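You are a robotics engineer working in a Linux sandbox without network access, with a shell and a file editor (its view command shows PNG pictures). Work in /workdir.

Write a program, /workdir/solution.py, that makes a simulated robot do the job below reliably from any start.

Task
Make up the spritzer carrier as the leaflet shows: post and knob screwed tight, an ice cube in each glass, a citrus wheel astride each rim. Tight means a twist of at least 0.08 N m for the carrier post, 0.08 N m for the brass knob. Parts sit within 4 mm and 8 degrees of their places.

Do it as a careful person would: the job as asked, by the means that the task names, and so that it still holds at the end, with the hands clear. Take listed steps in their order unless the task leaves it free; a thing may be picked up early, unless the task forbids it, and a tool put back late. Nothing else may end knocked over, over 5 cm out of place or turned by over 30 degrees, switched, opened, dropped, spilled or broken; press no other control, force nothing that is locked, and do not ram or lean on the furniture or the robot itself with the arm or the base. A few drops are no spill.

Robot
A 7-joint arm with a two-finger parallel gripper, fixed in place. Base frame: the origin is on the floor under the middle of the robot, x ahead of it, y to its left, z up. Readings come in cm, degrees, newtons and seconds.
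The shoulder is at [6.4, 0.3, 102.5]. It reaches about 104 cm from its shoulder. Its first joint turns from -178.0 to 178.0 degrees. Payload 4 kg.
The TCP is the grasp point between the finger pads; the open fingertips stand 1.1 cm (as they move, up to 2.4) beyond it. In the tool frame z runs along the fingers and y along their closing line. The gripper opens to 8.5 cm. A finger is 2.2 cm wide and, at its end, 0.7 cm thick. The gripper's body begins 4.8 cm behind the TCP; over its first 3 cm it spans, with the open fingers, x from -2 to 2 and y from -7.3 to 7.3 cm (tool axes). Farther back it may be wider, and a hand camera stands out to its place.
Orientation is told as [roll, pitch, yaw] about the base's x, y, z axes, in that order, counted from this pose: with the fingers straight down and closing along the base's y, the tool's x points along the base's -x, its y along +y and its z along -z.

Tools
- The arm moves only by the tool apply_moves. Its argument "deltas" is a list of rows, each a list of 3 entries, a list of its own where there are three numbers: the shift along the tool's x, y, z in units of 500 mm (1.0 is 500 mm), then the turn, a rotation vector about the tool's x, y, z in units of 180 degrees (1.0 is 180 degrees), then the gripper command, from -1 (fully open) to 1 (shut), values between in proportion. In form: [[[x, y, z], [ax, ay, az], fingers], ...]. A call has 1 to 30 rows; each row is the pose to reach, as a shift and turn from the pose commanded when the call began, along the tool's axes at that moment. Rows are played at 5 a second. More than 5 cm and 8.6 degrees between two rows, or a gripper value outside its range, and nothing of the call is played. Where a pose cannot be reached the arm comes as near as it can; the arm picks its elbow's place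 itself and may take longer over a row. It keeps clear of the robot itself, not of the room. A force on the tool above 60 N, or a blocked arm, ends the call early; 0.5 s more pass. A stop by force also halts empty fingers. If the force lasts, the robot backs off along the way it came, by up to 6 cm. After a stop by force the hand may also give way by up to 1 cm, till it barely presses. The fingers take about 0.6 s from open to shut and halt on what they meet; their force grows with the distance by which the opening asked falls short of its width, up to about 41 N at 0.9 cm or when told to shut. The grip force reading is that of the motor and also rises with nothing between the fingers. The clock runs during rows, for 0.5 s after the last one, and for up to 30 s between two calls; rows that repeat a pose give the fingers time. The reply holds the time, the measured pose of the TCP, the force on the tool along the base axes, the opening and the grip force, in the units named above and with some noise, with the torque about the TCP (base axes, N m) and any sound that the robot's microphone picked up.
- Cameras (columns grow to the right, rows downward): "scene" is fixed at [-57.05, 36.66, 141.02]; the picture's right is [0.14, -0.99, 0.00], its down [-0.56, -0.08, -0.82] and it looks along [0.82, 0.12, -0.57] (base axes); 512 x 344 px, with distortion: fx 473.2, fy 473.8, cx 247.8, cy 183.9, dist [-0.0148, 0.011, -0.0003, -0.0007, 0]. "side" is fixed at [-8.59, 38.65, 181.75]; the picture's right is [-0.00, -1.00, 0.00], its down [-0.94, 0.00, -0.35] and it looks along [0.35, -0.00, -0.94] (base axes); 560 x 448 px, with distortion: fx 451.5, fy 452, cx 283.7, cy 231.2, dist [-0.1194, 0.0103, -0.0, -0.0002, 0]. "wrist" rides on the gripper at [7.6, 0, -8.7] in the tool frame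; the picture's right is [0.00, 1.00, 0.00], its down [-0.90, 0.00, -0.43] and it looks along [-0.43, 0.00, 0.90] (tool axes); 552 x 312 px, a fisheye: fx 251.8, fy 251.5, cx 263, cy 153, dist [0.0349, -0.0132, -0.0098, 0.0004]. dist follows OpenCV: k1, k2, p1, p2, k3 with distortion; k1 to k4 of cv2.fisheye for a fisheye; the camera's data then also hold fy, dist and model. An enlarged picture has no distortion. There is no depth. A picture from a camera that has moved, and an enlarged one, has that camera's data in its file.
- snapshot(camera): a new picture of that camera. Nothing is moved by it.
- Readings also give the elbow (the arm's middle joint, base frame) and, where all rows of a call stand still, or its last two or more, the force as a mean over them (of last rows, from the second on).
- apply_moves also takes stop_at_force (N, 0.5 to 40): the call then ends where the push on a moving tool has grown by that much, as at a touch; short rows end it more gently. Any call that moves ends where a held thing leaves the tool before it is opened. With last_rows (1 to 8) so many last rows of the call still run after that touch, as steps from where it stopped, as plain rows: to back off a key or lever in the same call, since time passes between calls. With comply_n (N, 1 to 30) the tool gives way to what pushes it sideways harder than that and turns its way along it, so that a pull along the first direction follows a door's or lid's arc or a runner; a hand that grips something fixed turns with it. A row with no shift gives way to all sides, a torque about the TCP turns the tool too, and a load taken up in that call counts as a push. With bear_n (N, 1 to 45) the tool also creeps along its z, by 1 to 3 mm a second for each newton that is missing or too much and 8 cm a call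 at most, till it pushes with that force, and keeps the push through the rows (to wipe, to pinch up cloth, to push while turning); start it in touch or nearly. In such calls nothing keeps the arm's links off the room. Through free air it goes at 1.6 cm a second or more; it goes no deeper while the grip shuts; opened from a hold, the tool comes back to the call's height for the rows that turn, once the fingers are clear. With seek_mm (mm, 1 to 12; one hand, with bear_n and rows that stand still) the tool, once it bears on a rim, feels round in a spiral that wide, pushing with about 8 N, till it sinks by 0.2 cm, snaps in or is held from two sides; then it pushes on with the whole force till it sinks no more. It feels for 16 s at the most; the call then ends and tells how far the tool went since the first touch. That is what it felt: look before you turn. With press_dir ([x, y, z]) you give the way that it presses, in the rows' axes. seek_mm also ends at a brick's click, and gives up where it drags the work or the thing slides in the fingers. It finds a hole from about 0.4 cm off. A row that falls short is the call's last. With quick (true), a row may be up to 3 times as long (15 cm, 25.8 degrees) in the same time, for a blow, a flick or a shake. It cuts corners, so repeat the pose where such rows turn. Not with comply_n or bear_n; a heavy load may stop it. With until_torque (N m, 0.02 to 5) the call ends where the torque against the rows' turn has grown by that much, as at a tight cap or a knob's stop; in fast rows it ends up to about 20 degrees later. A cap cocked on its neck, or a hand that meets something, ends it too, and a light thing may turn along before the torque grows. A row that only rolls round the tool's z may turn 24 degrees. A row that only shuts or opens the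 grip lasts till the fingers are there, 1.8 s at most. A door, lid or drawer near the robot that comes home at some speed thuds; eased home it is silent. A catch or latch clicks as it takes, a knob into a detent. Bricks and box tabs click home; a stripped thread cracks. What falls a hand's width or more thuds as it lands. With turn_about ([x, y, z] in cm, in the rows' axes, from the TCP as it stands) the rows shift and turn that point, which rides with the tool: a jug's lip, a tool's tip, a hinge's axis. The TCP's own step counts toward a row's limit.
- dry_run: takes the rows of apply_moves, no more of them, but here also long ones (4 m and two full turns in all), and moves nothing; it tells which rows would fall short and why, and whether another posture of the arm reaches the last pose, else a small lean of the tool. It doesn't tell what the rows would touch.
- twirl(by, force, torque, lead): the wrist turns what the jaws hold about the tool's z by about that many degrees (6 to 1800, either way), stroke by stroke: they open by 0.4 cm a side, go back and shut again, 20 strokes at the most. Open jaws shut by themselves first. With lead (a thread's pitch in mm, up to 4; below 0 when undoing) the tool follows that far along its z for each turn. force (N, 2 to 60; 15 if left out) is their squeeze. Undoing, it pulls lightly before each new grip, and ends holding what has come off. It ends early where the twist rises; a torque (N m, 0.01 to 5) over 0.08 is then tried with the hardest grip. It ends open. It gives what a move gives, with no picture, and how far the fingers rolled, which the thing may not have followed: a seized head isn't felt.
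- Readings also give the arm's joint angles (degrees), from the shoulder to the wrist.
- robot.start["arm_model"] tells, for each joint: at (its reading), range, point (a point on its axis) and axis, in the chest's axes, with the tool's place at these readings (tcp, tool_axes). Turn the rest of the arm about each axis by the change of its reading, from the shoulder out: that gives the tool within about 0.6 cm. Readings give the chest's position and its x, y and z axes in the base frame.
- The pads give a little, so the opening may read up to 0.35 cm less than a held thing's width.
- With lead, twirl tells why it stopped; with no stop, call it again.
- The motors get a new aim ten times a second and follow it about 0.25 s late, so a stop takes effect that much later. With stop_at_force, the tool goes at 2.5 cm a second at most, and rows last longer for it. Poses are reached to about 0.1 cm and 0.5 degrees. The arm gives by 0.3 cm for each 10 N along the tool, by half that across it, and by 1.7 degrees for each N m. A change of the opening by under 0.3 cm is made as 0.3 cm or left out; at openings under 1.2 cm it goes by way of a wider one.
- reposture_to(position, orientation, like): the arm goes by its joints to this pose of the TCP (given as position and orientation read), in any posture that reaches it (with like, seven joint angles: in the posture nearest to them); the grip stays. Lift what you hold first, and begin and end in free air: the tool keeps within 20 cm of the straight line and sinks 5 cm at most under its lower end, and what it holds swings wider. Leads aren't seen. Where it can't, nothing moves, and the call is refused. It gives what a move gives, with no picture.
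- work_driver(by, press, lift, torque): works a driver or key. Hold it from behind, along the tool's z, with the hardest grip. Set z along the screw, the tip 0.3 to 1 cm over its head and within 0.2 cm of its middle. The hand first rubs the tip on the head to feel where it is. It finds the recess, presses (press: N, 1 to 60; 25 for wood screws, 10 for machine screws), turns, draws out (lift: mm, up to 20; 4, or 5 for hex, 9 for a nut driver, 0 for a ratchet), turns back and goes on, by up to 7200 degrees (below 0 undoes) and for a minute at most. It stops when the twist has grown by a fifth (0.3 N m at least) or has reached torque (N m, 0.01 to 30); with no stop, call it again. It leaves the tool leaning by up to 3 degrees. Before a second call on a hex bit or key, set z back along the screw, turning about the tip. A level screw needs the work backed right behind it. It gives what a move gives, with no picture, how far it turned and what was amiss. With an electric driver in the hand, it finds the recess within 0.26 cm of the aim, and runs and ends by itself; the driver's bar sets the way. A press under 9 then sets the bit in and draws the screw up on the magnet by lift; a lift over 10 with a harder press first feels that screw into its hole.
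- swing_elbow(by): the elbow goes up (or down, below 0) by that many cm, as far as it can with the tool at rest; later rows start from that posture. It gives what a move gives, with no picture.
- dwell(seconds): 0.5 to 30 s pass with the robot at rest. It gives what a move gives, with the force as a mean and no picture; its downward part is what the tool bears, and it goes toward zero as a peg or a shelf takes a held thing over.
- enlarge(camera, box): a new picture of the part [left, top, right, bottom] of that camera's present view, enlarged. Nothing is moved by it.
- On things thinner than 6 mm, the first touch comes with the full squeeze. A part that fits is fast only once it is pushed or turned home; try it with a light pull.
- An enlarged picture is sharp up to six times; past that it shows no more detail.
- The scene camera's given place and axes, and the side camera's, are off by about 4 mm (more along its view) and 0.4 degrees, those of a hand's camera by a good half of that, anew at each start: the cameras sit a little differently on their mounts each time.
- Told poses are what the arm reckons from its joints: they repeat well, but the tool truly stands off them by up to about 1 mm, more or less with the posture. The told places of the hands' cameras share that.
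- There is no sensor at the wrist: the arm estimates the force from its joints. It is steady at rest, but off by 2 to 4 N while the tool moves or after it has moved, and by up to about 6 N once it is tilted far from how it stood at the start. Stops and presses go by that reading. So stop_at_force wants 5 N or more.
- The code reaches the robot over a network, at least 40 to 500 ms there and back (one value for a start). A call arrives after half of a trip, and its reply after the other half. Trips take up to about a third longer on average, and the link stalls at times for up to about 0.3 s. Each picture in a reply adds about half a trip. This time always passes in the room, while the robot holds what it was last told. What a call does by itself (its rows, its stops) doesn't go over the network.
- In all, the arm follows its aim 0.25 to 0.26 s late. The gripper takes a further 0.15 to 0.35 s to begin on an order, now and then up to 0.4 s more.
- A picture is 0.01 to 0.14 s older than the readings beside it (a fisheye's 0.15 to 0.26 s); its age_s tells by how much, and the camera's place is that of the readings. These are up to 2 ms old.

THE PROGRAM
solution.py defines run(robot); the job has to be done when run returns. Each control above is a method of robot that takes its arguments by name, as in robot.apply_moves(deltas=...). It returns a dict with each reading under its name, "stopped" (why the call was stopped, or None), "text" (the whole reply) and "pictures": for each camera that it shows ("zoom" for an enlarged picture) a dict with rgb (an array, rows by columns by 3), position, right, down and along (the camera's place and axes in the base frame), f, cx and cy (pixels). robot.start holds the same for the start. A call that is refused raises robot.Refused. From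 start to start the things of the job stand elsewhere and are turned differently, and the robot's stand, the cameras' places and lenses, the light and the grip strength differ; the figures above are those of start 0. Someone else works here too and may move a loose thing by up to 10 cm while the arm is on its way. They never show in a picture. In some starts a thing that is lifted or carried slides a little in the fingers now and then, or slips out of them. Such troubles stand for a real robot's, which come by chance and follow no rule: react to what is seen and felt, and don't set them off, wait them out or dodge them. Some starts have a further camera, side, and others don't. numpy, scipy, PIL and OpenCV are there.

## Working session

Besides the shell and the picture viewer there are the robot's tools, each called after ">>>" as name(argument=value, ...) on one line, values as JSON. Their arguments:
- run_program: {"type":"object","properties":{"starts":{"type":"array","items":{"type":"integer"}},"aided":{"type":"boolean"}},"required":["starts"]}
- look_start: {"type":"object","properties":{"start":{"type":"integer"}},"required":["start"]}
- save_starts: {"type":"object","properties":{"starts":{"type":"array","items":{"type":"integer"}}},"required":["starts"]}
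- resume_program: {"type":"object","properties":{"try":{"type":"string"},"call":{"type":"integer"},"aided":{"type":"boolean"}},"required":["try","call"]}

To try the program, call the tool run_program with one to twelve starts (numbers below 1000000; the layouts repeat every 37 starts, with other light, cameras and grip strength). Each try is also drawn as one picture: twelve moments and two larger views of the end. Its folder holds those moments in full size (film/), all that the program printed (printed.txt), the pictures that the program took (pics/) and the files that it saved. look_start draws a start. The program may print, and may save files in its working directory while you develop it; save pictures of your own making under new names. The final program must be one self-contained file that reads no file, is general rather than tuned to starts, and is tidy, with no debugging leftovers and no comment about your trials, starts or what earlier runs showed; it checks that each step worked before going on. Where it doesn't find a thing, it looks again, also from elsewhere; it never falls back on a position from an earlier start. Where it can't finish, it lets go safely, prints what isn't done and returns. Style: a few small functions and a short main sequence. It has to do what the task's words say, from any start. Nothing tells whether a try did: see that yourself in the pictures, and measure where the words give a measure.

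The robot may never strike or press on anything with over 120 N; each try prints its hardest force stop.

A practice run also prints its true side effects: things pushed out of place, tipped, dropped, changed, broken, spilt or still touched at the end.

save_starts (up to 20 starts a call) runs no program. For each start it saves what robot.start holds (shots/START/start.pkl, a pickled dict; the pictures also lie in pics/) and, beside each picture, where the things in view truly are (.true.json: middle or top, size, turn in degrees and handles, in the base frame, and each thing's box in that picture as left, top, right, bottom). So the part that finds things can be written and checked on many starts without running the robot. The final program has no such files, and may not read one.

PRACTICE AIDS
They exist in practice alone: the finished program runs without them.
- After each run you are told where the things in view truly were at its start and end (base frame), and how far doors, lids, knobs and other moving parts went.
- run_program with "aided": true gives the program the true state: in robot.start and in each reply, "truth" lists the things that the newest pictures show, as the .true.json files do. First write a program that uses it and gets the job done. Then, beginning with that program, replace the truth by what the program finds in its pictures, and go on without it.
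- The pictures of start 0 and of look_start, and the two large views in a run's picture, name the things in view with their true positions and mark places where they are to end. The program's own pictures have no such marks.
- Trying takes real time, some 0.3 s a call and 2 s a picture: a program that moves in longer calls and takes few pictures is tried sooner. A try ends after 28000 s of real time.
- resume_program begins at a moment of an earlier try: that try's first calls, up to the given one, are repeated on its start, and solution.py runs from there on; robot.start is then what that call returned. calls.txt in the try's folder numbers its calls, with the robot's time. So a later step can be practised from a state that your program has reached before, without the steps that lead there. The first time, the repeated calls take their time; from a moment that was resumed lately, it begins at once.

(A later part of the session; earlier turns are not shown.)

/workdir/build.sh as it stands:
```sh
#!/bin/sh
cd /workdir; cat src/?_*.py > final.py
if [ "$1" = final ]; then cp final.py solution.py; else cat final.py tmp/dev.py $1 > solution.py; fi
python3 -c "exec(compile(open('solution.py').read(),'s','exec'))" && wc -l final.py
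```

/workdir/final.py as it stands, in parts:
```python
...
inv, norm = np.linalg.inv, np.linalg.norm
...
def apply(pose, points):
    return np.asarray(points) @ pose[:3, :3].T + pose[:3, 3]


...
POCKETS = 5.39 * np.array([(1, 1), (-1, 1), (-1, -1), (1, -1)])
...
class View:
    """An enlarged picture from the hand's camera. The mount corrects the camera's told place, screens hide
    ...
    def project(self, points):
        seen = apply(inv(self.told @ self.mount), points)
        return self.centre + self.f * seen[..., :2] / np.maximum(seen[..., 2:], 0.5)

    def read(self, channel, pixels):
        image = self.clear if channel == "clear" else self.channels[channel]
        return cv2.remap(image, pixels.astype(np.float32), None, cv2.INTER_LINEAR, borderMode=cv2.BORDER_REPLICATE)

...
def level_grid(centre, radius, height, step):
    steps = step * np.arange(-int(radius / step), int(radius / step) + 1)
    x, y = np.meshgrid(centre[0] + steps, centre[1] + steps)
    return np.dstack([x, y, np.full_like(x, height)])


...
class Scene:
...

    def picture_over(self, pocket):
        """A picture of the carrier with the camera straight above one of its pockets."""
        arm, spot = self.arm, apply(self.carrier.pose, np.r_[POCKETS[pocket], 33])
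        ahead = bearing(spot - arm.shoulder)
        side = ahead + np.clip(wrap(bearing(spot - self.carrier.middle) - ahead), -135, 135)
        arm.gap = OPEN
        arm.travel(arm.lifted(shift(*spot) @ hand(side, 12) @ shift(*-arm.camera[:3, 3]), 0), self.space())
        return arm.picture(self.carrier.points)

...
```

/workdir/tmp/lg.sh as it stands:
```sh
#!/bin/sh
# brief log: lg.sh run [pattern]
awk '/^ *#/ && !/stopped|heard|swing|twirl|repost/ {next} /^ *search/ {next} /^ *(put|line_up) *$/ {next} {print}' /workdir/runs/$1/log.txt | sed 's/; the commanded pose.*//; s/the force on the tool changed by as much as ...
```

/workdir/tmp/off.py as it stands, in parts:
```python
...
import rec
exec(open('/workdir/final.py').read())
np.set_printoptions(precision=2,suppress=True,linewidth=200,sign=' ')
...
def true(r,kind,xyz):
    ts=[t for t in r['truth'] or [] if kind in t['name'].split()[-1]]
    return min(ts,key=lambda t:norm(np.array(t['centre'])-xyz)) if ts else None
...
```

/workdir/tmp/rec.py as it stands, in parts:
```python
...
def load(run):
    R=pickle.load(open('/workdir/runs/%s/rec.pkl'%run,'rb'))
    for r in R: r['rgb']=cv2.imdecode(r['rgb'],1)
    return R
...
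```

>>> run_program(starts=[111,113,114,115,116,117,118,120])

```text
start 111: the program ran to its end; ended at 999 s after 362 calls; force stops 0; side effects: none; picture: runs/059_start111/film.png
truly, at the start (base frame, cm): spritzer carrier middle [23.4, 37.8, 76.0], turned -133.0 degrees; spritzer glass middle [-5.1, 58.3, 78.2], turned -19.0 degrees; berry ice cube middle [31.4, 22.4, 75.9], turned -46.0 degrees; lime wheel middle [51.7, 37.3, 76.9], turned 28.0 degrees; spritzer glass middle [8.3, 77.5, 78.2], turned -112.0 degrees; berry ice cube middle [36.0, 18.6, 75.9], turned -42.0 degrees; lemon wheel middle [54.1, 32.6, 76.9], turned 28.0 degrees; spritzer glass middle [15.5, 52.7, 78.2], turned 99.0 degrees; berry ice cube middle [35.2, 27.0, 75.9], turned -38.0 degrees; lime wheel middle [56.5, 28.0, 76.9], turned 28.0 degrees; spritzer glass middle [8.4, 59.4, 78.2], turned -35.0 degrees; berry ice cube middle [39.8, 23.2, 75.9], turned -34.0 degrees; lemon wheel middle [59.0, 23.4, 76.9], turned 28.0 degrees; carrier post middle [35.7, 51.1, 75.4], turned 129.0 degrees; brass knob middle [21.5, 63.2, 75.6], turned -137.0 degrees
truly, at the end (base frame, cm): spritzer carrier middle [23.4, 37.8, 76.0], turned -136.0 degrees; spritzer glass middle [15.8, 38.0, 79.4], turned -64.0 degrees; berry ice cube middle [23.3, 30.0, 77.5], turned -50.0 degrees; lime wheel middle [23.2, 27.4, 83.0], turned 89.0 degrees; spritzer glass middle [23.2, 30.2, 79.4], turned -68.0 degrees; berry ice cube middle [15.7, 38.1, 77.5], turned 41.0 degrees; lemon wheel middle [13.0, 38.1, 83.0], turned 179.0 degrees; spritzer glass middle [23.6, 45.3, 79.4], turned -52.0 degrees; berry ice cube middle [31.0, 37.5, 77.5], turned -137.0 degrees; lime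 wheel middle [23.6, 48.1, 83.0], turned 89.0 degrees; spritzer glass middle [31.0, 37.6, 79.4], turned 98.0 degrees; berry ice cube middle [23.6, 45.4, 77.5], turned -137.0 degrees; lemon wheel middle [33.7, 37.5, 83.0], turned -1.0 degrees; carrier post middle [23.4, 37.8, 83.6], turned -66.0 degrees; brass knob middle [23.4, 37.8, 91.0], turned 7.0 degrees; ice dish middle [35.6, 22.8, 74.6], turned -40.0 degrees
14 done 427 s  ['shake_ice', 'shake_ice', 'shake_ice'] c 0.03/-1 c 0.10/-2 c 0.08/-4 c 0.05/0 w 0.07/0 w 0.04/0 w 0.14/0 w 0.07/-0

start 113: the program ran to its end; ended at 1059 s after 399 calls; force stops 0; side effects: none; picture: runs/059_start113/film.png
truly, at the start (base frame, cm): spritzer carrier middle [42.7, 36.3, 76.0], turned -43.0 degrees; spritzer glass middle [16.7, 45.8, 78.2], turned -53.0 degrees; berry ice cube middle [45.7, 11.4, 75.9], turned -43.0 degrees; lime wheel middle [54.6, 25.0, 76.9], turned 48.0 degrees; spritzer glass middle [18.2, 68.0, 78.2], turned 40.0 degrees; berry ice cube middle [50.5, 7.8, 75.9], turned -39.0 degrees; lemon wheel middle [58.5, 21.5, 76.9], turned 48.0 degrees; spritzer glass middle [26.9, 60.2, 78.2], turned -33.0 degrees; berry ice cube middle [49.3, 16.2, 75.9], turned -35.0 degrees; lime wheel middle [62.4, 18.1, 76.9], turned 48.0 degrees; spritzer glass middle [11.8, 39.4, 78.2], turned 48.0 degrees; berry ice cube middle [54.1, 12.6, 75.9], turned -31.0 degrees; lemon wheel middle [66.3, 14.6, 76.9], turned 48.0 degrees; carrier post middle [18.1, 34.4, 75.2], turned 156.0 degrees; brass knob middle [9.0, 57.4, 75.6], turned -120.0 degrees; ice dish middle [49.9, 12.0, 74.6], turned -37.0 degrees
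truly, at the end (base frame, cm): spritzer carrier middle [42.7, 36.3, 76.0], turned -43.0 degrees; spritzer glass middle [42.8, 28.8, 79.4], turned -125.0 degrees; berry ice cube middle [35.1, 36.0, 77.5], turned 49.0 degrees; lime wheel middle [53.0, 36.6, 83.0], turned 2.0 degrees; spritzer glass middle [42.5, 43.9, 79.4], turned -63.0 degrees; berry ice cube middle [42.8, 28.7, 77.5], turned 55.0 degrees; lemon wheel middle [42.5, 46.6, 83.0], turned 92.0 degrees; spritzer glass middle [50.3, 36.5, 79.4], turned 105.0 degrees; berry ice cube middle [42.6, 43.8, 77.5], turned -130.0 degrees; lime wheel middle [32.5, 36.0, 83.0], turned -179.0 degrees; spritzer glass middle [35.1, 36.2, 79.4], turned -175.0 degrees; berry ice cube middle [50.5, 36.5, 77.5], turned -41.0 degrees; lemon wheel middle [43.0, 26.0, 83.0], turned -88.0 degrees; carrier post middle [42.7, 36.3, 83.6], turned -138.0 degrees; brass knob middle [42.7, 36.3, 91.0], turned 6.0 degrees; leaflet middle [59.9, 54.8, 87.3], turned -37.0 degrees
14 done 463 s  ['post:sight the post is no longer where it was', 'shake_ice', 'shake_ice'] c 0.13/3 c 0.20/-3 c 0.07/3 c 0.20/3 w 0.11/-0 w 0.10/0 w 0.11/0 w 0.11/0

start 114: the program ran to its end; ended at 995 s after 356 calls; force stops 0; side effects: none; picture: runs/059_start114/film.png
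truly, at the start (base frame, cm): spritzer carrier middle [33.1, 41.0, 76.0], turned 151.0 degrees; spritzer glass middle [26.1, 19.4, 78.2], turned -109.0 degrees; berry ice cube middle [43.2, 10.3, 75.9], turned -36.0 degrees; lime wheel middle [54.4, 32.3, 76.9], turned 30.0 degrees; spritzer glass middle [6.8, 64.8, 78.2], turned -173.0 degrees; berry ice cube middle [48.4, 7.3, 75.9], turned -32.0 degrees; lemon wheel middle [57.0, 27.8, 76.9], turned 30.0 degrees; spritzer glass middle [7.0, 45.9, 78.2], turned -67.0 degrees; berry ice cube middle [46.2, 15.5, 75.9], turned -28.0 degrees; lime wheel middle [59.6, 23.3, 76.9], turned 30.0 degrees; spritzer glass middle [15.8, 53.9, 78.2], turned -123.0 degrees; berry ice cube middle [51.4, 12.5, 75.9], turned -24.0 degrees; lemon wheel middle [62.2, 18.8, 76.9], turned 30.0 degrees; carrier post middle [15.2, 34.0, 75.4], turned -57.0 degrees; brass knob middle [25.4, 65.4, 75.6], turned 143.0 degrees; garnish holder middle [58.3, 25.6, 75.8], turned -60.0 degrees
truly, at the end (base frame, cm): spritzer carrier middle [33.1, 41.0, 76.0], turned 149.0 degrees; spritzer glass middle [25.8, 39.1, 79.4], turned 41.0 degrees; berry ice cube middle [25.8, 39.0, 77.5], turned -121.0 degrees; lime wheel middle [43.2, 43.6, 83.0], turned 14.0 degrees; spritzer glass middle [35.1, 33.5, 79.4], turned -24.0 degrees; berry ice cube middle [35.1, 33.5, 77.5], turned 147.0 degrees; lemon wheel middle [30.6, 50.9, 83.0], turned 104.0 degrees; spritzer glass middle [40.5, 42.8, 79.4], turned 83.0 degrees; berry ice cube middle [31.5, 48.2, 77.5], turned -31.0 degrees; lime wheel middle [23.2, 38.3, 83.0], turned -165.0 degrees; spritzer glass middle [31.2, 48.2, 79.4], turned 44.0 degrees; berry ice cube middle [40.6, 42.9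, 77.5], turned -31.0 degrees; lemon wheel middle [35.8, 31.0, 83.0], turned -75.0 degrees; carrier post middle [33.1, 41.0, 83.6], turned -40.0 degrees; brass knob middle [33.1, 41.0, 91.0], turned -113.0 degrees; leaflet middle [53.4, 58.5, 87.3], turned -46.0 degrees
14 done 423 s  ['shake_ice', 'shake_ice', 'turn_ice'] c 0.03/-0 c 0.10/-4 c 0.08/1 c 0.30/-2 w 0.05/0 w 0.09/0 w 0.07/0 w 0.06/-0

start 115: the program ran to its end; ended at 1245 s after 419 calls; force stops 0; side effects: none; picture: runs/059_start115/film.png
truly, at the start (base frame, cm): spritzer carrier middle [44.5, 37.1, 76.0], turned -76.0 degrees; spritzer glass middle [18.2, 38.9, 78.2], turned -149.0 degrees; berry ice cube middle [50.6, 8.5, 75.9], turned -63.0 degrees; lime wheel middle [61.3, 19.8, 76.9], turned 56.0 degrees; spritzer glass middle [21.6, 28.0, 78.2], turned 118.0 degrees; berry ice cube middle [53.8, 3.5, 75.9], turned -59.0 degrees; lemon wheel middle [65.6, 16.9, 76.9], turned 56.0 degrees; spritzer glass middle [14.1, 48.8, 78.2], turned -38.0 degrees; berry ice cube middle [55.6, 11.8, 75.9], turned -55.0 degrees; lime wheel middle [70.0, 14.0, 76.9], turned 56.0 degrees; spritzer glass middle [26.8, 51.8, 78.2], turned -44.0 degrees; berry ice cube middle [58.9, 6.8, 75.9], turned -51.0 degrees; lemon wheel middle [74.3, 11.2, 76.9], turned 56.0 degrees; carrier post middle [31.7, 22.1, 75.4], turned 146.0 degrees; brass knob middle [44.4, 69.6, 75.6], turned 14.0 degrees
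truly, at the end (base frame, cm): spritzer carrier middle [44.4, 37.2, 76.0], turned -83.0 degrees; spritzer glass middle [38.4, 41.8, 79.4], turned -96.0 degrees; berry ice cube middle [50.4, 32.7, 77.5], turned -82.0 degrees; lime wheel middle [52.6, 30.9, 83.0], turned -38.0 degrees; spritzer glass middle [39.7, 31.2, 79.4], turned -145.0 degrees; berry ice cube middle [49.1, 43.2, 77.5], turned -171.0 degrees; lemon wheel middle [50.6, 45.4, 83.0], turned 52.0 degrees; spritzer glass middle [49.1, 43.2, 79.4], turned -1.0 degrees; berry ice cube middle [38.4, 41.7, 77.5], turned -177.0 degrees; lime wheel middle [36.2, 43.6, 83.0], turned -38.0 degrees; spritzer glass middle [50.4, 32.6, 79.4], turned -33.0 degrees; berry ice cube middle [39.6, 31.0, 77.5], turned 10.0 degrees; lemon wheel middle [38.0, 29.0, 83.0], turned 52.0 degrees; carrier post middle [44.4, 37.2, 83.6], turned 111.0 degrees; brass knob middle [44.4, 37.2, 91.0], turned 35.0 degrees; leaflet middle [66.1, 51.9, 87.3], turned -47.0 degrees
14 done 510 s  ['knob:line_up the thing has slipped from the fingers', 'shake_ice', 'shake_ice'] c 0.14/-3 c 0.24/3 c 0.22/1 c 0.05/1 w 0.06/-0 w 0.06/0 w 0.09/0 w 0.09/0

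start 116: the program ran to its end; ended at 850 s after 295 calls; force stops 0; side effects: none; picture: runs/059_start116/film.png
truly, at the start (base frame, cm): spritzer carrier middle [41.4, 31.5, 76.0], turned -151.0 degrees; spritzer glass middle [18.5, 43.7, 78.2], turned 124.0 degrees; berry ice cube middle [53.2, 17.3, 75.9], turned -69.0 degrees; lime wheel middle [66.9, 31.2, 76.9], turned 62.0 degrees; spritzer glass middle [32.9, 51.5, 78.2], turned 127.0 degrees; berry ice cube middle [56.0, 12.0, 75.9], turned -65.0 degrees; lemon wheel middle [71.4, 28.7, 76.9], turned 62.0 degrees; spritzer glass middle [35.0, 63.6, 78.2], turned -159.0 degrees; berry ice cube middle [58.5, 20.0, 75.9], turned -61.0 degrees; lime wheel middle [76.0, 26.2, 76.9], turned 62.0 degrees; spritzer glass middle [20.1, 69.6, 78.2], turned 18.0 degrees; berry ice cube middle [61.3, 14.7, 75.9], turned -57.0 degrees; lemon wheel middle [80.6, 23.7, 76.9], turned 62.0 degrees; carrier post middle [11.7, 54.8, 75.4], turned 128.0 degrees; brass knob middle [48.7, 53.7, 75.6], turned 146.0 degrees; ice dish middle [57.2, 16.0, 74.6], turned -63.0 degrees
truly, at the end (base frame, cm): spritzer carrier middle [41.3, 31.6, 76.0], turned -159.0 degrees; spritzer glass middle [44.4, 38.6, 79.4], turned -126.0 degrees; berry ice cube middle [34.6, 34.9, 77.5], turned 24.0 degrees; lime wheel middle [45.5, 41.1, 83.0], turned 66.0 degrees; spritzer glass middle [48.3, 28.5, 79.4], turned 148.0 degrees; berry ice cube middle [48.3, 28.5, 77.5], turned -159.0 degrees; lemon wheel middle [50.7, 27.4, 83.0], turned -25.0 degrees; spritzer glass middle [34.4, 34.7, 79.4], turned -48.0 degrees; berry ice cube middle [38.2, 24.7, 77.5], turned 21.0 degrees; lime wheel middle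 [37.0, 22.2, 83.0], turned 66.0 degrees; spritzer glass middle [38.1, 24.7, 79.4], turned -21.0 degrees; berry ice cube middle [44.2, 38.6, 77.5], turned 18.0 degrees; lemon wheel middle [31.8, 35.8, 83.0], turned -24.0 degrees; carrier post middle [41.3, 31.6, 83.6], turned -89.0 degrees; brass knob middle [41.3, 31.6, 91.0], turned -99.0 degrees; ice dish middle [57.2, 16.0, 74.6], turned -63.0 degrees
14 done 365 s  [] c 0.22/-3 c 0.30/3 c 0.07/1 c 0.10/1 w 0.06/0 w 0.04/-1 w 0.05/0 w 0.07/-0

start 117: the program ran to its end; ended at 1087 s after 422 calls; force stops 0; side effects: none; picture: runs/059_start117/film.png
truly, at the start (base frame, cm): spritzer carrier middle [28.5, 40.3, 76.0], turned -110.0 degrees; spritzer glass middle [15.0, 55.5, 78.2], turned -41.0 degrees; berry ice cube middle [39.1, 17.3, 75.9], turned -50.0 degrees; lime wheel middle [48.3, 32.8, 76.9], turned 70.0 degrees; spritzer glass middle [15.9, 72.7, 78.2], turned 108.0 degrees; berry ice cube middle [43.5, 13.1, 75.9], turned -46.0 degrees; lemon wheel middle [53.2, 31.0, 76.9], turned 70.0 degrees; spritzer glass middle [22.6, 62.9, 78.2], turned 148.0 degrees; berry ice cube middle [43.3, 21.6, 75.9], turned -42.0 degrees; lime wheel middle [58.1, 29.3, 76.9], turned 70.0 degrees; spritzer glass middle [-0.4, 68.1, 78.2], turned 171.0 degrees; berry ice cube middle [47.6, 17.5, 75.9], turned -38.0 degrees; lemon wheel middle [63.0, 27.5, 76.9], turned 70.0 degrees; carrier post middle [3.0, 55.5, 75.4], turned -114.0 degrees; brass knob middle [26.0, 70.4, 75.6], turned -70.0 degrees
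truly, at the end (base frame, cm): spritzer carrier middle [28.4, 40.3, 76.0], turned -114.0 degrees; spritzer glass middle [35.5, 43.1, 79.4], turned 26.0 degrees; berry ice cube middle [21.2, 37.4, 77.5], turned -24.0 degrees; lime wheel middle [24.8, 49.9, 83.0], turned 110.0 degrees; spritzer glass middle [21.2, 37.6, 79.4], turned 58.0 degrees; berry ice cube middle [35.5, 42.9, 77.5], turned -117.0 degrees; lemon wheel middle [38.1, 43.9, 83.0], turned 21.0 degrees; spritzer glass middle [25.7, 47.4, 79.4], turned -58.0 degrees; berry ice cube middle [31.1, 33.4, 77.5], turned -115.0 degrees; lime wheel middle [32.1, 30.7, 83.0], turned -69.0 degrees; spritzer glass middle [31.0, 33.2, 79.4], turned -159.0 degrees; berry ice cube middle [25.8, 47.4, 77.5], turned -116.0 degrees; lemon wheel middle [18.7, 36.6, 83.0], turned -159.0 degrees; carrier post middle [28.4, 40.3, 83.6], turned 157.0 degrees; brass knob middle [28.4, 40.3, 91.0], turned -124.0 degrees
14 done 459 s  ['knob:close_on the knob is not in the fingers', 'turn_ice', 'shake_ice', 'shake_ice', 'turn_ice'] c 0.12/-2 c 0.20/1 c 0.28/-1 c 0.10/-3 w 0.09/-0 w 0.12/-0 w 0.09/1 w 0.05/0

start 118: the program ran to its end; ended at 999 s after 360 calls; force stops 0; side effects: none; picture: runs/059_start118/film.png
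truly, at the start (base frame, cm): spritzer carrier middle [37.8, 23.8, 76.0], turned -49.0 degrees; spritzer glass middle [29.2, 46.8, 78.2], turned 98.0 degrees; berry ice cube middle [52.2, 12.2, 75.9], turned -74.0 degrees; lime wheel middle [60.9, 32.4, 76.9], turned 47.0 degrees; spritzer glass middle [15.0, 55.1, 78.2], turned 126.0 degrees; berry ice cube middle [54.5, 6.6, 75.9], turned -70.0 degrees; lemon wheel middle [64.7, 28.9, 76.9], turned 47.0 degrees; spritzer glass middle [34.7, 72.1, 78.2], turned 156.0 degrees; berry ice cube middle [57.7, 14.4, 75.9], turned -66.0 degrees; lime wheel middle [68.6, 25.4, 76.9], turned 47.0 degrees; spritzer glass middle [48.4, 35.2, 78.2], turned -40.0 degrees; berry ice cube middle [60.0, 8.9, 75.9], turned -62.0 degrees; lemon wheel middle [72.4, 21.8, 76.9], turned 47.0 degrees; carrier post middle [46.2, 50.9, 75.4], turned 160.0 degrees; brass knob middle [24.8, 61.2, 75.6], turned 33.0 degrees
truly, at the end (base frame, cm): spritzer carrier middle [37.7, 23.7, 76.0], turned -54.0 degrees; spritzer glass middle [39.0, 31.3, 79.4], turned -136.0 degrees; berry ice cube middle [45.0, 22.6, 77.5], turned -49.0 degrees; lime wheel middle [47.8, 22.0, 83.0], turned -10.0 degrees; spritzer glass middle [30.2, 25.0, 79.4], turned 161.0 degrees; berry ice cube middle [38.9, 31.3, 77.5], turned -146.0 degrees; lemon wheel middle [39.3, 33.9, 83.0], turned 81.0 degrees; spritzer glass middle [36.5, 16.2, 79.4], turned -138.0 degrees; berry ice cube middle [30.1, 25.0, 77.5], turned -57.0 degrees; lime wheel middle [27.5, 25.4, 83.0], turned 171.0 degrees; spritzer glass middle [45.2, 22.5, 79.4], turned 1.0 degrees; berry ice cube middle [36.5, 16.2, 77.5], turned -55.0 degrees; lemon wheel middle [36.0, 13.5, 83.0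], turned -99.0 degrees; carrier post middle [37.7, 23.7, 83.6], turned 118.0 degrees; brass knob middle [37.7, 23.7, 91.0], turned 144.0 degrees; ice dish middle [56.1, 10.5, 74.6], turned -68.0 degrees
14 done 414 s  ['post:line_up the thing has slipped from the fingers'] c 0.06/-3 c 0.06/-0 c 0.24/6 c 0.08/-2 w 0.04/0 w 0.08/-0 w 0.06/0 w 0.08/-0

start 120: the program ran to its end; ended at 1212 s after 423 calls; force stops 0; side effects: none; picture: runs/059_start120/film.png
truly, at the start (base frame, cm): spritzer carrier middle [43.9, 38.0, 76.0], turned -51.0 degrees; spritzer glass middle [17.6, 74.8, 78.2], turned 115.0 degrees; berry ice cube middle [55.3, 21.7, 75.9], turned -79.0 degrees; lime wheel middle [64.8, 34.7, 76.9], turned 44.0 degrees; spritzer glass middle [24.3, 47.9, 78.2], turned -12.0 degrees; berry ice cube middle [57.0, 16.0, 75.9], turned -75.0 degrees; lemon wheel middle [68.4, 31.0, 76.9], turned 44.0 degrees; spritzer glass middle [31.9, 66.2, 78.2], turned 154.0 degrees; berry ice cube middle [61.1, 23.5, 75.9], turned -71.0 degrees; lime wheel middle [72.1, 27.3, 76.9], turned 44.0 degrees; spritzer glass middle [14.1, 54.2, 78.2], turned -30.0 degrees; berry ice cube middle [62.8, 17.7, 75.9], turned -67.0 degrees; lemon wheel middle [75.7, 23.5, 76.9], turned 44.0 degrees; carrier post middle [38.8, 55.7, 75.4], turned 28.0 degrees; brass knob middle [5.6, 59.3, 75.6], turned -97.0 degrees; ice dish middle [59.1, 19.7, 74.6], turned -73.0 degrees
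truly, at the end (base frame, cm): spritzer carrier middle [43.7, 38.0, 76.0], turned -58.0 degrees; spritzer glass middle [42.0, 30.6, 79.4], turned 68.0 degrees; berry ice cube middle [51.1, 36.3, 77.5], turned 35.0 degrees; lime wheel middle [53.8, 35.5, 83.0], turned -14.0 degrees; spritzer glass middle [45.5, 45.5, 79.4], turned 110.0 degrees; berry ice cube middle [45.4, 45.4, 77.5], turned -148.0 degrees; lemon wheel middle [46.0, 48.0, 83.0], turned 77.0 degrees; spritzer glass middle [36.3, 39.7, 79.4], turned 88.0 degrees; berry ice cube middle [42.2, 30.7, 77.5], turned -148.0 degrees; lime wheel middle [33.7, 40.3, 83.0], turned 167.0 degrees; spritzer glass middle [51.2, 36.2, 79.4], turned -92.0 degrees; berry ice cube middle [36.2, 39.7, 77.5], turned -58.0 degrees; lemon wheel middle [41.4, 27.9, 83.0], turned 77.0 degrees; carrier post middle [43.7, 38.0, 83.6], turned 143.0 degrees; brass knob middle [43.7, 38.0, 91.0], turned 19.0 degrees; leaflet middle [55.9, 68.9, 87.3], turned -48.0 degrees
14 done 500 s  ['turn_ice', 'shake_ice', 'shake_ice', 'shake_ice', 'shake_ice', 'turn_ice'] c 0.11/0 c 0.19/0 c 0.07/5 c 0.04/0 w 0.08/-0 w 0.04/0 w 0.14/-0 w 0.08/-0
```

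```bash
cd /workdir && tmp/lg.sh 059_start113 200 | grep -nE "cube|shake|turn_ice|carrier" | tail -70; cat tmp/rec.py; cat tmp/cubes.py
```

```text
3:-> survey mount [-0.08 -0.07 0.26 -0.08 0.13 -0.1 ] carrier (42.74 36.26 74.00|137.5 t0.0) post(14.59 28.45 75.17|58.6 t88.9) cube(49.37 16.21 74.50|55.4 t0.0) cube(45.73 11.41 74.50|46.1 t0.0) cube(5
17: -> track_carrier q0.02,0.99 (42.74 36.28 74.00|137.5 t0.0)
18: -> track_carrier q0.94 (42.75 36.29 74.00|137.5 t0.0)
23:-> survey mount [-0.08 -0.07 0.26 -0.08 0.13 -0.1 ] carrier (42.75 36.29 74.00|137.5 t0.0) cube(49.37 16.20 74.50|55.2 t0.0) cube(45.74 11.39 74.50|46.7 t0.0) cube(54.14 12.59 74.50|58.7 t0.0) cube(50
27: -> track_carrier q0.97 (42.75 36.29 74.00|137.5 t0.0)
32: -> track_carrier q0.76,0.92 (42.77 36.28 74.00|137.5 t0.0)
38: -> track_carrier q0.94 (42.79 36.28 74.00|137.2 t0.0)
43: -> track_carrier q0.96 (42.79 36.28 74.00|137.2 t0.0)
46: -> track_carrier q0.79,0.91 (42.82 36.34 74.00|137.1 t0.0)
53: -> track_carrier q0.93 (42.80 36.27 74.00|136.6 t0.0)
58: -> track_carrier q0.98 (42.80 36.27 74.00|136.6 t0.0)
62: -> track_carrier q0.97 (42.77 36.27 74.00|136.7 t0.0)
67: -> track_carrier q0.95 (42.77 36.27 74.00|136.7 t0.0)
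70: -> track_carrier q0.96 (42.75 36.25 74.00|136.6 t0.0)
75: -> track_carrier q0.94 (42.75 36.25 74.00|136.6 t0.0)
80: -> track_carrier q0.97 (42.75 36.27 74.00|136.6 t0.0)
85: -> track_carrier q0.94 (42.75 36.27 74.00|136.6 t0.0)
88: -> track_carrier q0.94 (42.79 36.21 74.00|136.6 t0.0)
90:fill ==== cube (50.41 36.43 76.10|136.6 t0.0)
91: close_on cube (54.14 12.59 74.50|58.7 t0.0) cost 1.0 (2.35, 0.45, 2.8, 4.2, 0, 0.0, True, 0, 0)
93: -> track_carrier q0.92 (42.79 36.21 74.00|136.6 t0.0)
96: -> track_carrier q0.94 (42.78 36.22 74.00|136.7 t0.0)
97: -> judge cube True True q0.89,0.89,0.89 off [-0.06 -0.03 0. 0. 0. 3.08] 
98:fill ==== cube (42.55 43.84 76.10|136.7 t0.0)
99: close_on cube (49.37 16.20 74.50|55.2 t0.0) cost 0.3 (2.35, 0.45, 2.8, 4.2, 0, 0.0, True, 0, 0)
101: -> track_carrier q0.88 (42.78 36.22 74.00|136.7 t0.0)
104: -> track_carrier q0.94 (42.76 36.27 74.00|136.6 t0.0)
105: -> judge cube True True q0.89,0.89,0.89 off [-0.12 0.08 0. 0. 0. 3.19] 
106:fill ==== cube (42.98 28.65 76.10|136.6 t0.0)
107: close_on cube (50.51 7.78 74.50|51.5 t0.0) cost 0.3 (2.35, 0.45, 2.8, 4.2, 0, 0.0, True, 0, 0)
109: -> track_carrier q0.88 (42.76 36.27 74.00|136.6 t0.0)
112: -> track_carrier q0.94 (42.79 36.26 74.00|136.7 t0.0)
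113: -> judge cube True False q0.89,0.33,0.89 off [-0.51 0.32 0. 0. 0. -2.39] 
114: shake_ice 
117: -> track_carrier q0.81 (42.79 36.26 74.00|136.7 t0.0)
120: -> track_carrier q0.94 (42.78 36.27 74.00|136.7 t0.0)
121: -> judge cube True False q0.89,0.47,0.87 off [ 0.61 -0.34 0. 0. 0. -2.36] 
122: -> track_carrier q0.94 (42.77 36.27 74.00|136.7 t0.0)
123: -> judge cube True False q0.89,0.51,0.89 off [ 0.61 -0.33 0. 0. 0. -2.45] 
124: shake_ice 
127: -> track_carrier q0.84 (42.77 36.27 74.00|136.7 t0.0)
131: -> track_carrier q0.94 (42.76 36.25 74.00|136.7 t0.0)
132: -> judge cube True True q0.89,0.87,0.89 off [ 0.15 0.06 0. 0. 0. -2.53] 
133: -> track_carrier q0.94 (42.77 36.25 74.00|136.7 t0.0)
134: -> judge cube True True q0.89,0.84,0.89 off [ 0.15 0.05 0. 0. 0. -2.39] 
135:fill ==== cube (35.15 36.03 76.10|136.7 t0.0)
136: close_on cube (45.74 11.39 74.50|46.7 t0.0) cost 0.3 (2.35, 0.45, 2.8, 4.2, 0, 0.0, True, 0, 0)
138: -> track_carrier q0.92 (42.77 36.25 74.00|136.7 t0.0)
141: -> track_carrier q0.94 (42.80 36.26 74.00|136.6 t0.0)
142: -> judge cube True True q0.89,0.89,0.89 off [ 0.06 0.2 0. 0. 0. 2.71] 
146: -> track_carrier q0.93 (42.80 36.26 74.00|136.6 t0.0)
149: -> track_carrier q0.94 (42.80 36.25 74.00|136.7 t0.0)
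154: -> track_carrier q0.88 (42.80 36.25 74.00|136.7 t0.0)
157: -> track_carrier q0.94 (42.78 36.22 74.00|136.6 t0.0)
162: -> track_carrier q0.93 (42.78 36.22 74.00|136.6 t0.0)
166: -> track_carrier q0.94 (42.81 36.25 74.00|136.7 t0.0)
172: -> track_carrier q0.93 (42.81 36.25 74.00|136.7 t0.0)
176: -> track_carrier q0.94 (42.81 36.27 74.00|136.7 t0.0)
180:-> track_carrier q0.98 (42.78 36.27 74.00|136.6 t0.0)
184:-> judge cube True True q0.80,0.78,0.58 off [-0.04 0.12 0. 0. 0. 3.25] 
187:-> judge cube True True q0.76,0.60,0.73 off [ 0.2 0.04 0. 0. 0. -2.52] 
190:-> judge cube True True q0.80,0.80,0.47 off [-0.04 -0.06 0. 0. 0. 3.3 ] 
193:-> judge cube True True q0.76,0.76,0.73 off [-0.18 0.1 0. 0. 0. 2.88] 
195:The carrier is made up.
import pickle,sys,cv2,numpy as np
sys.path.insert(0,'/workdir')
def load(run):
    R=pickle.load(open('/workdir/runs/%s/rec.pkl'%run,'rb'))
    for r in R: r['rgb']=cv2.imdecode(r['rgb'],1)
    return R
def sheet(ims,out,nc=3,size=420):
    t=[]
    for im in ims:
        s=size/max(im.shape[:2]); im=cv2.resize(im,None,fx=s,fy=s,interpolation=cv2.INTER_AREA); c=np.zeros((size,size,3),np.uint8); c[:im.shape[0],:im.shape[1]]=im; t.append(c)
    while len(t)%nc: t.append(np.zeros_like(t[0]))
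    cv2.imwrite(out,np.vstack([np.hstack(t[i:i+nc]) for i in range(0,len(t),nc)])[...,::-1])
if __name__=='__main__':
    R=load(sys.argv[1])
    if len(sys.argv)==2:
        print(' '.join('%d:%s'%(i,r['where'][-3]+('/'+r['held'][0] if r['held'] else '')) for i,r in enumerate(R) if 'tour' not in r['where']))
    else:
        ii=[int(a) for a in sys.argv[2].split(',')]
        sheet([R[i]['rgb'] for i in ii],'/workdir/tmp/a.png',int(sys.argv[3]) if len(sys.argv)>3 else 3,int(sys.argv[4]) if len(sys.argv)>4 else 420)
import sys,re
for run in sys.argv[1:]:
    out=[];cur=None;last=None
    for l in open('/workdir/runs/%s/log.txt'%run):
        if '====' in l:
            cur=[] if '= cube' in l else None
            if cur is not None: out.append(cur); last='drop'
        if cur is None: continue
        if l.strip() in('shake_ice','turn_ice'): last=l.strip()[0]
        m=re.search(r'judge cube.*off \[([^\]]*)\]',l)
        if m and last and l.startswith(' '):
            v=[float(x) for x in m.group(1).split()]; cur.append('%s(%.2f,%.2f,%.0f)'%(last[0],v[0],v[1],v[5])); last=None
    print(run[4:]); [print('   ',' '.join(c)) for c in out if c]
```

```bash
cd /workdir && python3 tmp/rec.py 059_start113 | tr ' ' '\n' | tail -42 | tr '\n' ' '; tmp/lg.sh 059_start113 200 | sed -n 106,134p; ls runs/059_start113 runs/059_start113/film
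```

```text
59:sight 60:put/cube 61:look_at_held/cube 62:pictures_over 63:sight 64:put/cube 65:look_at_held/cube 66:pictures_over 67:sight 68:put/glass 69:look_at_held/glass 70:pictures_over 71:pictures_over 72:sight 73:put/glass 74:look_at_held/glass 75:pictures_over 76:pictures_over 77:sight 78:put/cube 79:look_at_held/cube 80:pictures_over 81:sight 82:put/wheel 83:look_at_held/wheel 84:pictures_over 85:sight 86:put/wheel 87:look_at_held/wheel 88:pictures_over 89:sight 90:put/wheel 91:look_at_held/wheel 92:pictures_over 93:sight 94:put/wheel 95:look_at_held/wheel 96:pictures_over 97:pictures_over 98:pictures_over 99:pictures_over 100:pictures_over fill ==== cube (42.98 28.65 76.10|136.6 t0.0)
 close_on cube (50.51 7.78 74.50|51.5 t0.0) cost 0.3 (2.35, 0.45, 2.8, 4.2, 0, 0.0, True, 0, 0)
 -> sight 0.96 [ 50.59 7.72 75.9 ] 
 -> track_carrier q0.88 (42.76 36.27 74.00|136.6 t0.0)
 -> measure_held q0.93,0.93,0.93,0.93 [ 42.95 28.67 88.51] vs plan [-0.06 0.01 0.04 -0.12 -0. -0. ] 
 -> lower 5.19
 -> track_carrier q0.94 (42.79 36.26 74.00|136.7 t0.0)
 -> judge cube True False q0.89,0.33,0.89 off [-0.51 0.32 0. 0. 0. -2.39] 
 shake_ice 
 close_on glass (43.01 28.64 75.20|136.7 t0.0) cost 1.3 (6.7, 1.7, 5.8, 7.6, 5, 0.4166666666666667, True, 0, 0)
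 -> sight 0.87 [ 43.03 28.51 79.45] 
 -> track_carrier q0.81 (42.79 36.26 74.00|136.7 t0.0)
 -> measure_held q0.91,0.91,0.43,0.16 [ 43.04 28.59 84.52] vs plan [-0.02 0.05 -0. -0.17 -0.11 -0.16] 
 -> lower -0.01
 -> track_carrier q0.94 (42.78 36.27 74.00|136.7 t0.0)
 -> judge cube True False q0.89,0.47,0.87 off [ 0.61 -0.34 0. 0. 0. -2.36] 
 -> track_carrier q0.94 (42.77 36.27 74.00|136.7 t0.0)
 -> judge cube True False q0.89,0.51,0.89 off [ 0.61 -0.33 0. 0. 0. -2.45] 
 shake_ice 
 close_on glass (42.99 28.65 75.20|136.7 t0.0) cost 0.5 (6.7, 1.7, 5.8, 7.6, 0, 0.0, True, 0, 0)
 -> sight 0.93 [ 43.11 28.69 79.45] 
 -> track_carrier q0.84 (42.77 36.27 74.00|136.7 t0.0)
 -> measure_held q0.95,0.95,0.21,0.13 [ 43.04 28.71 84.52] vs plan [ 0.01 0.03 -0.08 -0.12 -0.57 -0.07] 
 #292 apply_m 13 t 845.7 r363 [42.98, 28.6, 82.05] F [-1.8, -0.1, 1.3] gap 5.77 23.3 q26,38,-16,99,13,43,87 ['stopped in row 13: touch
 -> lower -0.01
 -> track_carrier q0.94 (42.76 36.25 74.00|136.7 t0.0)
 -> judge cube True True q0.89,0.87,0.89 off [ 0.15 0.06 0. 0. 0. -2.53] 
 -> track_carrier q0.94 (42.77 36.25 74.00|136.7 t0.0)
 -> judge cube True True q0.89,0.84,0.89 off [ 0.15 0.05 0. 0. 0. -2.39] 
runs/059_start113:
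calls.txt
film
film.png
log.txt
pics
printed.txt
rec.pkl
solution.py

runs/059_start113/film:
00_0s.png
01_28s.png
02_68s.png
03_96s.png
04_123s.png
05_153s.png
06_275s.png
07_388s.png
08_559s.png
09_693s.png
10_868s.png
11_1059s.png
```

```bash
cd /workdir && python3 tmp/rec.py 059_start113 58,62,66,70,75,97 3 520
```

```text
(no output)
```

View /workdir/tmp/a.png

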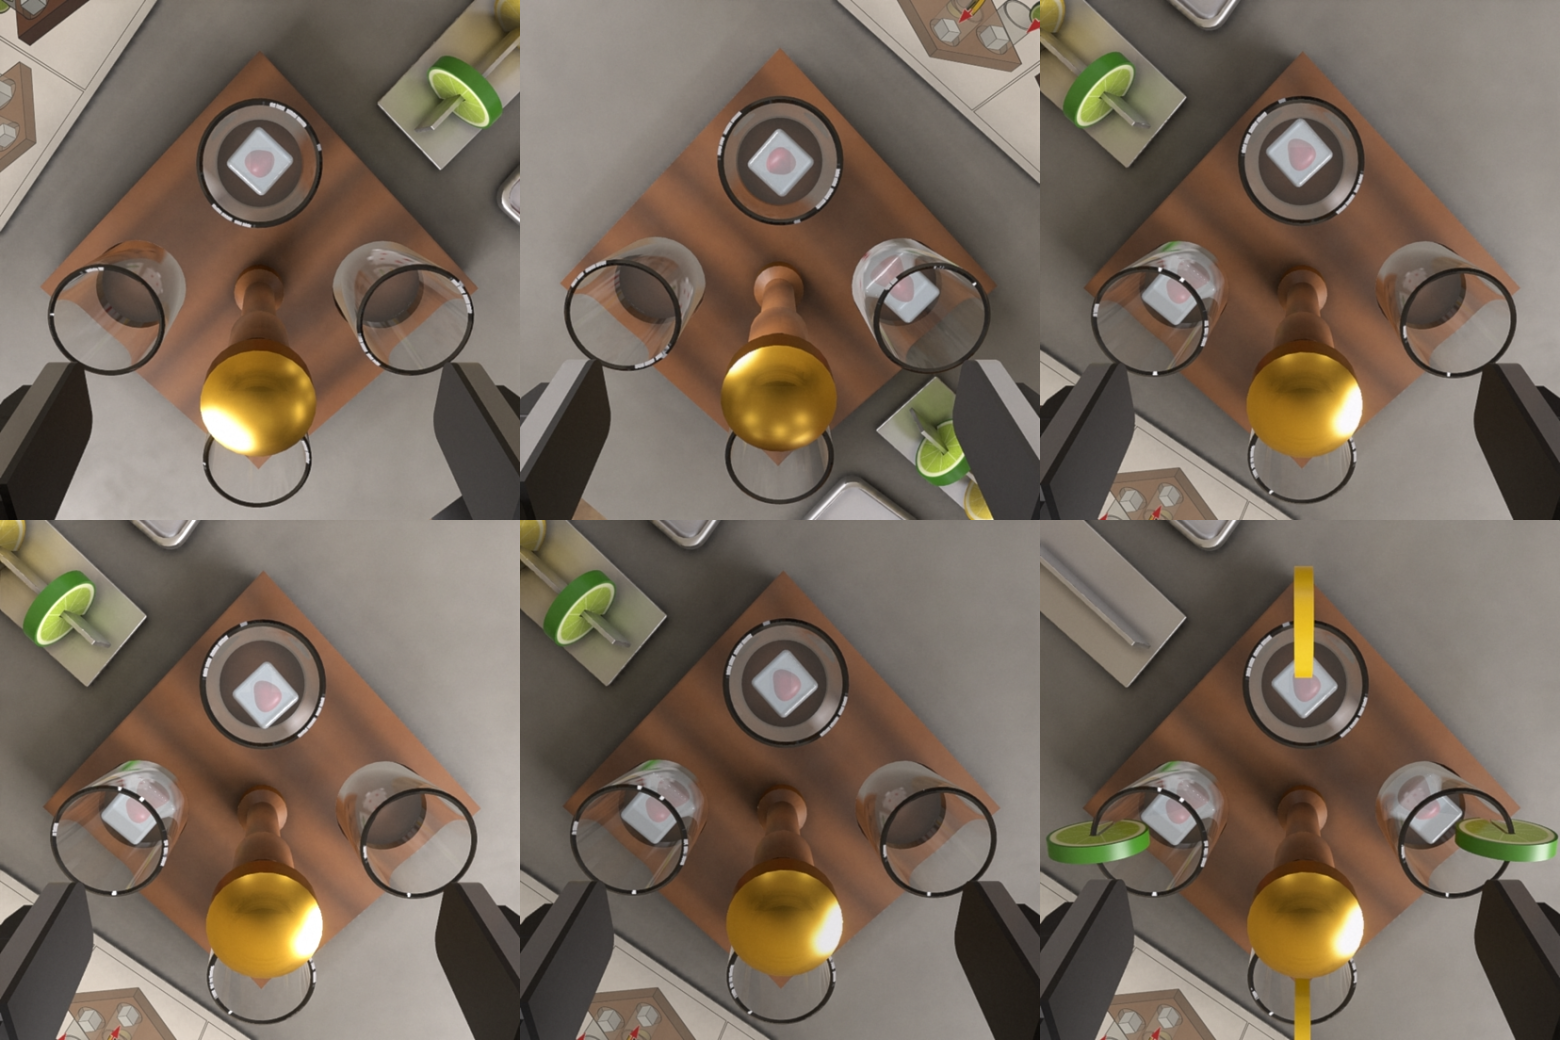

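```bash
cd /workdir && grep -h "judge cube" runs/*/log.txt | grep TRUE | sed 's/.* t\([-0-9.]*\) z.*/\1/' | sort | uniq -c; grep -l "judge cube.*TRUE" runs/*/log.txt | wc -l; grep "judge cube.*TRUE.* t[1-9][0-9]" runs/*/log.txt | cut -c1-220 | head; ls shots | head -3; python3 - <<'E'
import json,glob
f=sorted(glob.glob('/workdir/shots/*/pics/*scene*.true.json'))[0]
d=json.load(open(f)); 
T=d if isinstance(d,list) else d.get('things',d)
for t in T:
    if 'cube' in t['name']: print(t); break
E
```

```text
     34 0
4
0
1
10
{'name': 'berry ice cube', 'centre': [31.4, 22.4, 75.9], 'size': [2.8, 2.8, 2.8], 'yaw': -46.0, 'tilt': 0, 'foot_top_z': [74.5, 77.3], 'box': [357, 198, 375, 217]}
```

```bash
cd /workdir && ls tmp/*.png | head -50; ls tmp/*.py | tr '\n' ' '; cat runs/059_start113/printed.txt | head
```

```text
tmp/a.png
tmp/b.png
tmp/m_scene0.png
tmp/m_scene1.png
tmp/m_scene2.png
tmp/m_scene3.png
tmp/m_side0.png
tmp/m_side1.png
tmp/m_side2.png
tmp/m_side3.png
tmp/arm0.py tmp/cal.py tmp/chaos.py tmp/chk.py tmp/cubes.py tmp/d.py tmp/dev.py tmp/drops.py tmp/e1.py tmp/exp.py tmp/g.py tmp/kin.py tmp/leaf.py tmp/lib0.py tmp/mc.py tmp/mc2.py tmp/mc3.py tmp/mks.py tmp/mm.py tmp/mont.py tmp/o1.py tmp/o2.py tmp/o3.py tmp/o4.py tmp/o5.py tmp/off.py tmp/pt.py tmp/rec.py tmp/s.py tmp/s38.py tmp/sub.py tmp/t.py tmp/t1.py tmp/t2.py tmp/t3.py tmp/t4.py tmp/truth.py tmp/vis0.py tmp/vt.py tmp/w.py tmp/x.py tmp/x1.py tmp/x2.py tmp/x3.py tmp/x4.py tmp/x5.py tmp/x6.py tmp/x7.py tmp/x8.py tmp/x9.py tmp/y1.py tmp/y2.py tmp/y3.py 14 done 463 s  ['post:sight the post is no longer where it was', 'shake_ice', 'shake_ice'] c 0.13/3 c 0.20/-3 c 0.07/3 c 0.20/3 w 0.11/-0 w 0.10/0 w 0.11/0 w 0.11/0
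```

```bash
cd /workdir && tail -8 runs/059_start113/calls.txt | cut -c1-150; cat > solution.py <<'E'
def run(robot):
    r=robot.snapshot(camera='scene')
    for t in r['truth']:
        if 'cube' in t['name'] or 'spritzer carrier' in t['name']: print(t)
E
```

```text
392 1047.5 s apply_moves
393 1047.5 s enlarge
394 1051.0 s apply_moves
395 1051.1 s enlarge
396 1054.6 s apply_moves
397 1056.6 s swing_elbow
398 1056.7 s enlarge
399 1059.2 s apply_moves
```

>>> resume_program(try="059_start113", call=398, aided=true)

```text
start 113: the program ran to its end; ended at 1057 s after 1 calls; force stops 0; side effects: none; picture: runs/060_start113/film.png
truly, at the start (base frame, cm): spritzer carrier middle [42.7, 36.3, 76.0], turned -43.0 degrees; spritzer glass middle [16.7, 45.8, 78.2], turned -53.0 degrees; berry ice cube middle [45.7, 11.4, 75.9], turned -43.0 degrees; lime wheel middle [54.6, 25.0, 76.9], turned 48.0 degrees; spritzer glass middle [18.2, 68.0, 78.2], turned 40.0 degrees; berry ice cube middle [50.5, 7.8, 75.9], turned -39.0 degrees; lemon wheel middle [58.5, 21.5, 76.9], turned 48.0 degrees; spritzer glass middle [26.9, 60.2, 78.2], turned -33.0 degrees; berry ice cube middle [49.3, 16.2, 75.9], turned -35.0 degrees; lime wheel middle [62.4, 18.1, 76.9], turned 48.0 degrees; spritzer glass middle [11.8, 39.4, 78.2], turned 48.0 degrees; berry ice cube middle [54.1, 12.6, 75.9], turned -31.0 degrees; lemon wheel middle [66.3, 14.6, 76.9], turned 48.0 degrees; carrier post middle [18.1, 34.4, 75.2], turned 156.0 degrees; brass knob middle [9.0, 57.4, 75.6], turned -120.0 degrees; ice dish middle [49.9, 12.0, 74.6], turned -37.0 degrees
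truly, at the end (base frame, cm): spritzer carrier middle [42.7, 36.3, 76.0], turned -43.0 degrees; spritzer glass middle [42.8, 28.8, 79.4], turned -125.0 degrees; berry ice cube middle [35.1, 36.0, 77.5], turned 49.0 degrees; lime wheel middle [53.0, 36.6, 83.0], turned 2.0 degrees; spritzer glass middle [42.5, 43.9, 79.4], turned -63.0 degrees; berry ice cube middle [42.8, 28.7, 77.5], turned 55.0 degrees; lemon wheel middle [42.5, 46.6, 83.0], turned 92.0 degrees; spritzer glass middle [50.3, 36.5, 79.4], turned 105.0 degrees; berry ice cube middle [42.6, 43.8, 77.5], turned -130.0 degrees; lime wheel middle [32.5, 36.0, 83.0], turned -179.0 degrees; spritzer glass middle [35.1, 36.2, 79.4], turned -175.0 degrees; berry ice cube middle [50.5, 36.5, 77.5], turned -41.0 degrees; lemon wheel middle [43.0, 26.0, 83.0], turned -88.0 degrees; carrier post middle [42.7, 36.3, 83.6], turned -138.0 degrees; brass knob middle [42.7, 36.3, 91.0], turned 6.0 degrees; leaflet middle [59.9, 54.8, 87.3], turned -37.0 degrees
{'name': 'spritzer carrier', 'centre': [42.7, 36.3, 76.0], 'size': [19.6, 19.6, 4.0], 'yaw': -43.0, 'tilt': 0, 'foot_top_z': [74.0, 78.0]}
{'name': 'berry ice cube', 'centre': [35.1, 36.0, 77.5], 'size': [2.8, 2.8, 2.8], 'yaw': 49.0, 'tilt': 0, 'foot_top_z': [76.1, 78.9]}
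{'name': 'berry ice cube', 'centre': [42.8, 28.7, 77.5], 'size': [2.8, 2.8, 2.8], 'yaw': 55.0, 'tilt': 90, 'foot_top_z': [76.1, 78.9]}
{'name': 'berry ice cube', 'centre': [42.6, 43.8, 77.5], 'size': [2.8, 2.8, 2.8], 'yaw': -130.0, 'tilt': 0, 'foot_top_z': [76.1, 78.9]}
{'name': 'berry ice cube', 'centre': [50.5, 36.5, 77.5], 'size': [2.8, 2.8, 2.8], 'yaw': -41.0, 'tilt': 0, 'foot_top_z': [76.1, 78.9]}
```

```bash
cd /workdir && ./build.sh >/dev/null; cat tmp/drops.py | head -40; cat tmp/chaos.py | head -60; python3 - <<'E'
import pickle,glob,collections
for f in sorted(glob.glob('/workdir/runs/*/rec.pkl')):
    try: R=pickle.load(open(f,'rb'))
    except Exception as e: continue
    c=collections.Counter()
    for r in R:
        for t in r.get('truth') or []:
            if 'cube' in t['name'] and 77<t['centre'][2]<78.2: c[t['tilt']]+=1
    if c: print(f.split('/')[-2],dict(c))
E
```

```text
import sys,re,glob,numpy as np
rows=[]
for f in sorted(glob.glob('/workdir/runs/0[2-9]*/log.txt')):
    cur=None
    for l in open(f):
        m=re.search(r'close_on cube .*cost \S+ \(([^)]*)\)',l)
        if m: cur=dict(run=f.split('/')[3],lean=float(m.group(1).split(',')[4])); continue
        if cur is None: continue
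        if 'TROUBLE' in l: cur=None; continue
        m=re.search(r'measure_held.*vs plan \[([^\]]*)\]',l)
        if m: cur['h']=[float(x) for x in m.group(1).split()]
        m=re.search(r'F \[([^\]]*)\] gap (\S+) (\S+)',l)
        if m:
            if 'low' not in cur: cur['gap'],cur['f']=float(m.group(2)),float(m.group(3)); cur['F']=m.group(1); cur['stop']='stopped' in l
            elif 'rel' not in cur: cur['rel']=float(m.group(2)); cur['F2']=m.group(1)
        m=re.search(r'-> lower (\S+)',l)
        if m: cur['low']=float(m.group(1))
        m=re.search(r'judge cube True.*off \[([^\]]*)\]',l)
        if m and 'low' in cur:
            v=[float(x) for x in m.group(1).split()]; cur['off']=np.hypot(*v[:2]); cur['yaw']=v[5]; rows.append(cur); cur=None
seen=set()
for r in sorted(rows,key=lambda r:r['low']):
    k=(r['off'],r['low'])
    if k in seen: continue
    seen.add(k)
    print(r['run'][:3]+r['run'][9:],'L%d'%r['lean'],r['low'],r['gap'],r['f'],r.get('rel'),'t%.1f'%np.hypot(*r['h'][3:5]),'S'*r['stop'],'%.2f %.0f'%(r['off'],r['yaw']),'***' if r['off']>.3 or abs(r['yaw'])>5.5 else '')
# dev hook: opens the fingers in mid-carry for chosen kinds
import random,os
CH=dict(PLAN)
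_play=Arm.play
def play(s,poses,stride=4.5,**o):
    j=globals().get('JOB')
    if j and j.held and s.load is not None and s.gap<2.7 and not o and len(poses)>6 and 'cross' in [f.name for f in traceback.extract_stack()]:
        l=CH.get(j.held.kind)
        if l:
            f=l.pop(0)
            if f is not None:
                k=max(1,int(f*len(poses))); _play(s,poses[:k],stride); g=s.gap; s.gap=min(j.grasp.width+2,8.5)
                P('CHAOS drop',j.held.kind,s.at[:3,3]); _play(s,[s.aim]*5); s.gap=g; _play(s,[s.aim]*3)
                raise Trouble('the thing has slipped from the fingers')
    return _play(s,poses,stride,**o)
Arm.play=play
014_start3 {0: 70}
014_start5 {0: 38, 90: 19}
024_start5 {0: 108}
025_start2 {0: 108}
025_start4 {0: 142}
025_start6 {0: 108}
037_start38 {0: 61}
038_start38 {0: 79}
046_start54 {0: 109}
```

```bash
cd /workdir && cat > tmp/berry.py <<'E'
import sys,glob,pickle,cv2,numpy as np
exec(open('/workdir/final.py').read())
out=[];names=[]
for f in sorted(glob.glob('/workdir/runs/0*/rec.pkl')):
    run=f.split('/')[-2]
    if int(run[:3])<int(sys.argv[1]): continue
    try: R=pickle.load(open(f,'rb'))
    except Exception: continue
    for i,r in enumerate(R):
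        if i and 'picture_over' in r['where'] and R[i-1]['held'] and R[i-1]['held'][0]=='cube' and r.get('mount') is not None:
            rgb=cv2.imdecode(r['rgb'],1); p=dict(r,rgb=rgb); v=View(p,r['cast'],r['mount'],[])
            k=np.argmin([norm(apply(r['carrier'],np.r_[q,0])[:2]-v.told[:2,3]) for q in POCKETS])
            g=apply(r['carrier'],level_grid(POCKETS[k],2.2,3.5,0.04))
            im=cv2.remap(rgb,v.project(g).astype(np.float32),None,cv2.INTER_LINEAR)
            im=np.clip((im.astype(float)-np.percentile(im,20))*255/(np.percentile(im,99)-np.percentile(im,20)),0,255).astype(np.uint8)
            cv2.putText(im,'%s/%s'%(run[1:3],run[9:]),(0,9),0,0.35,(255,255,0)); out.append(im); names.append((run,i))
print(len(out)); nc=14
while len(out)%nc: out.append(0*out[0])
cv2.imwrite('/workdir/tmp/a.png',np.vstack([np.hstack(out[i:i+nc]) for i in range(0,len(out),nc)])[...,::-1])
E
python3 tmp/berry.py 26
```

```text
115
```

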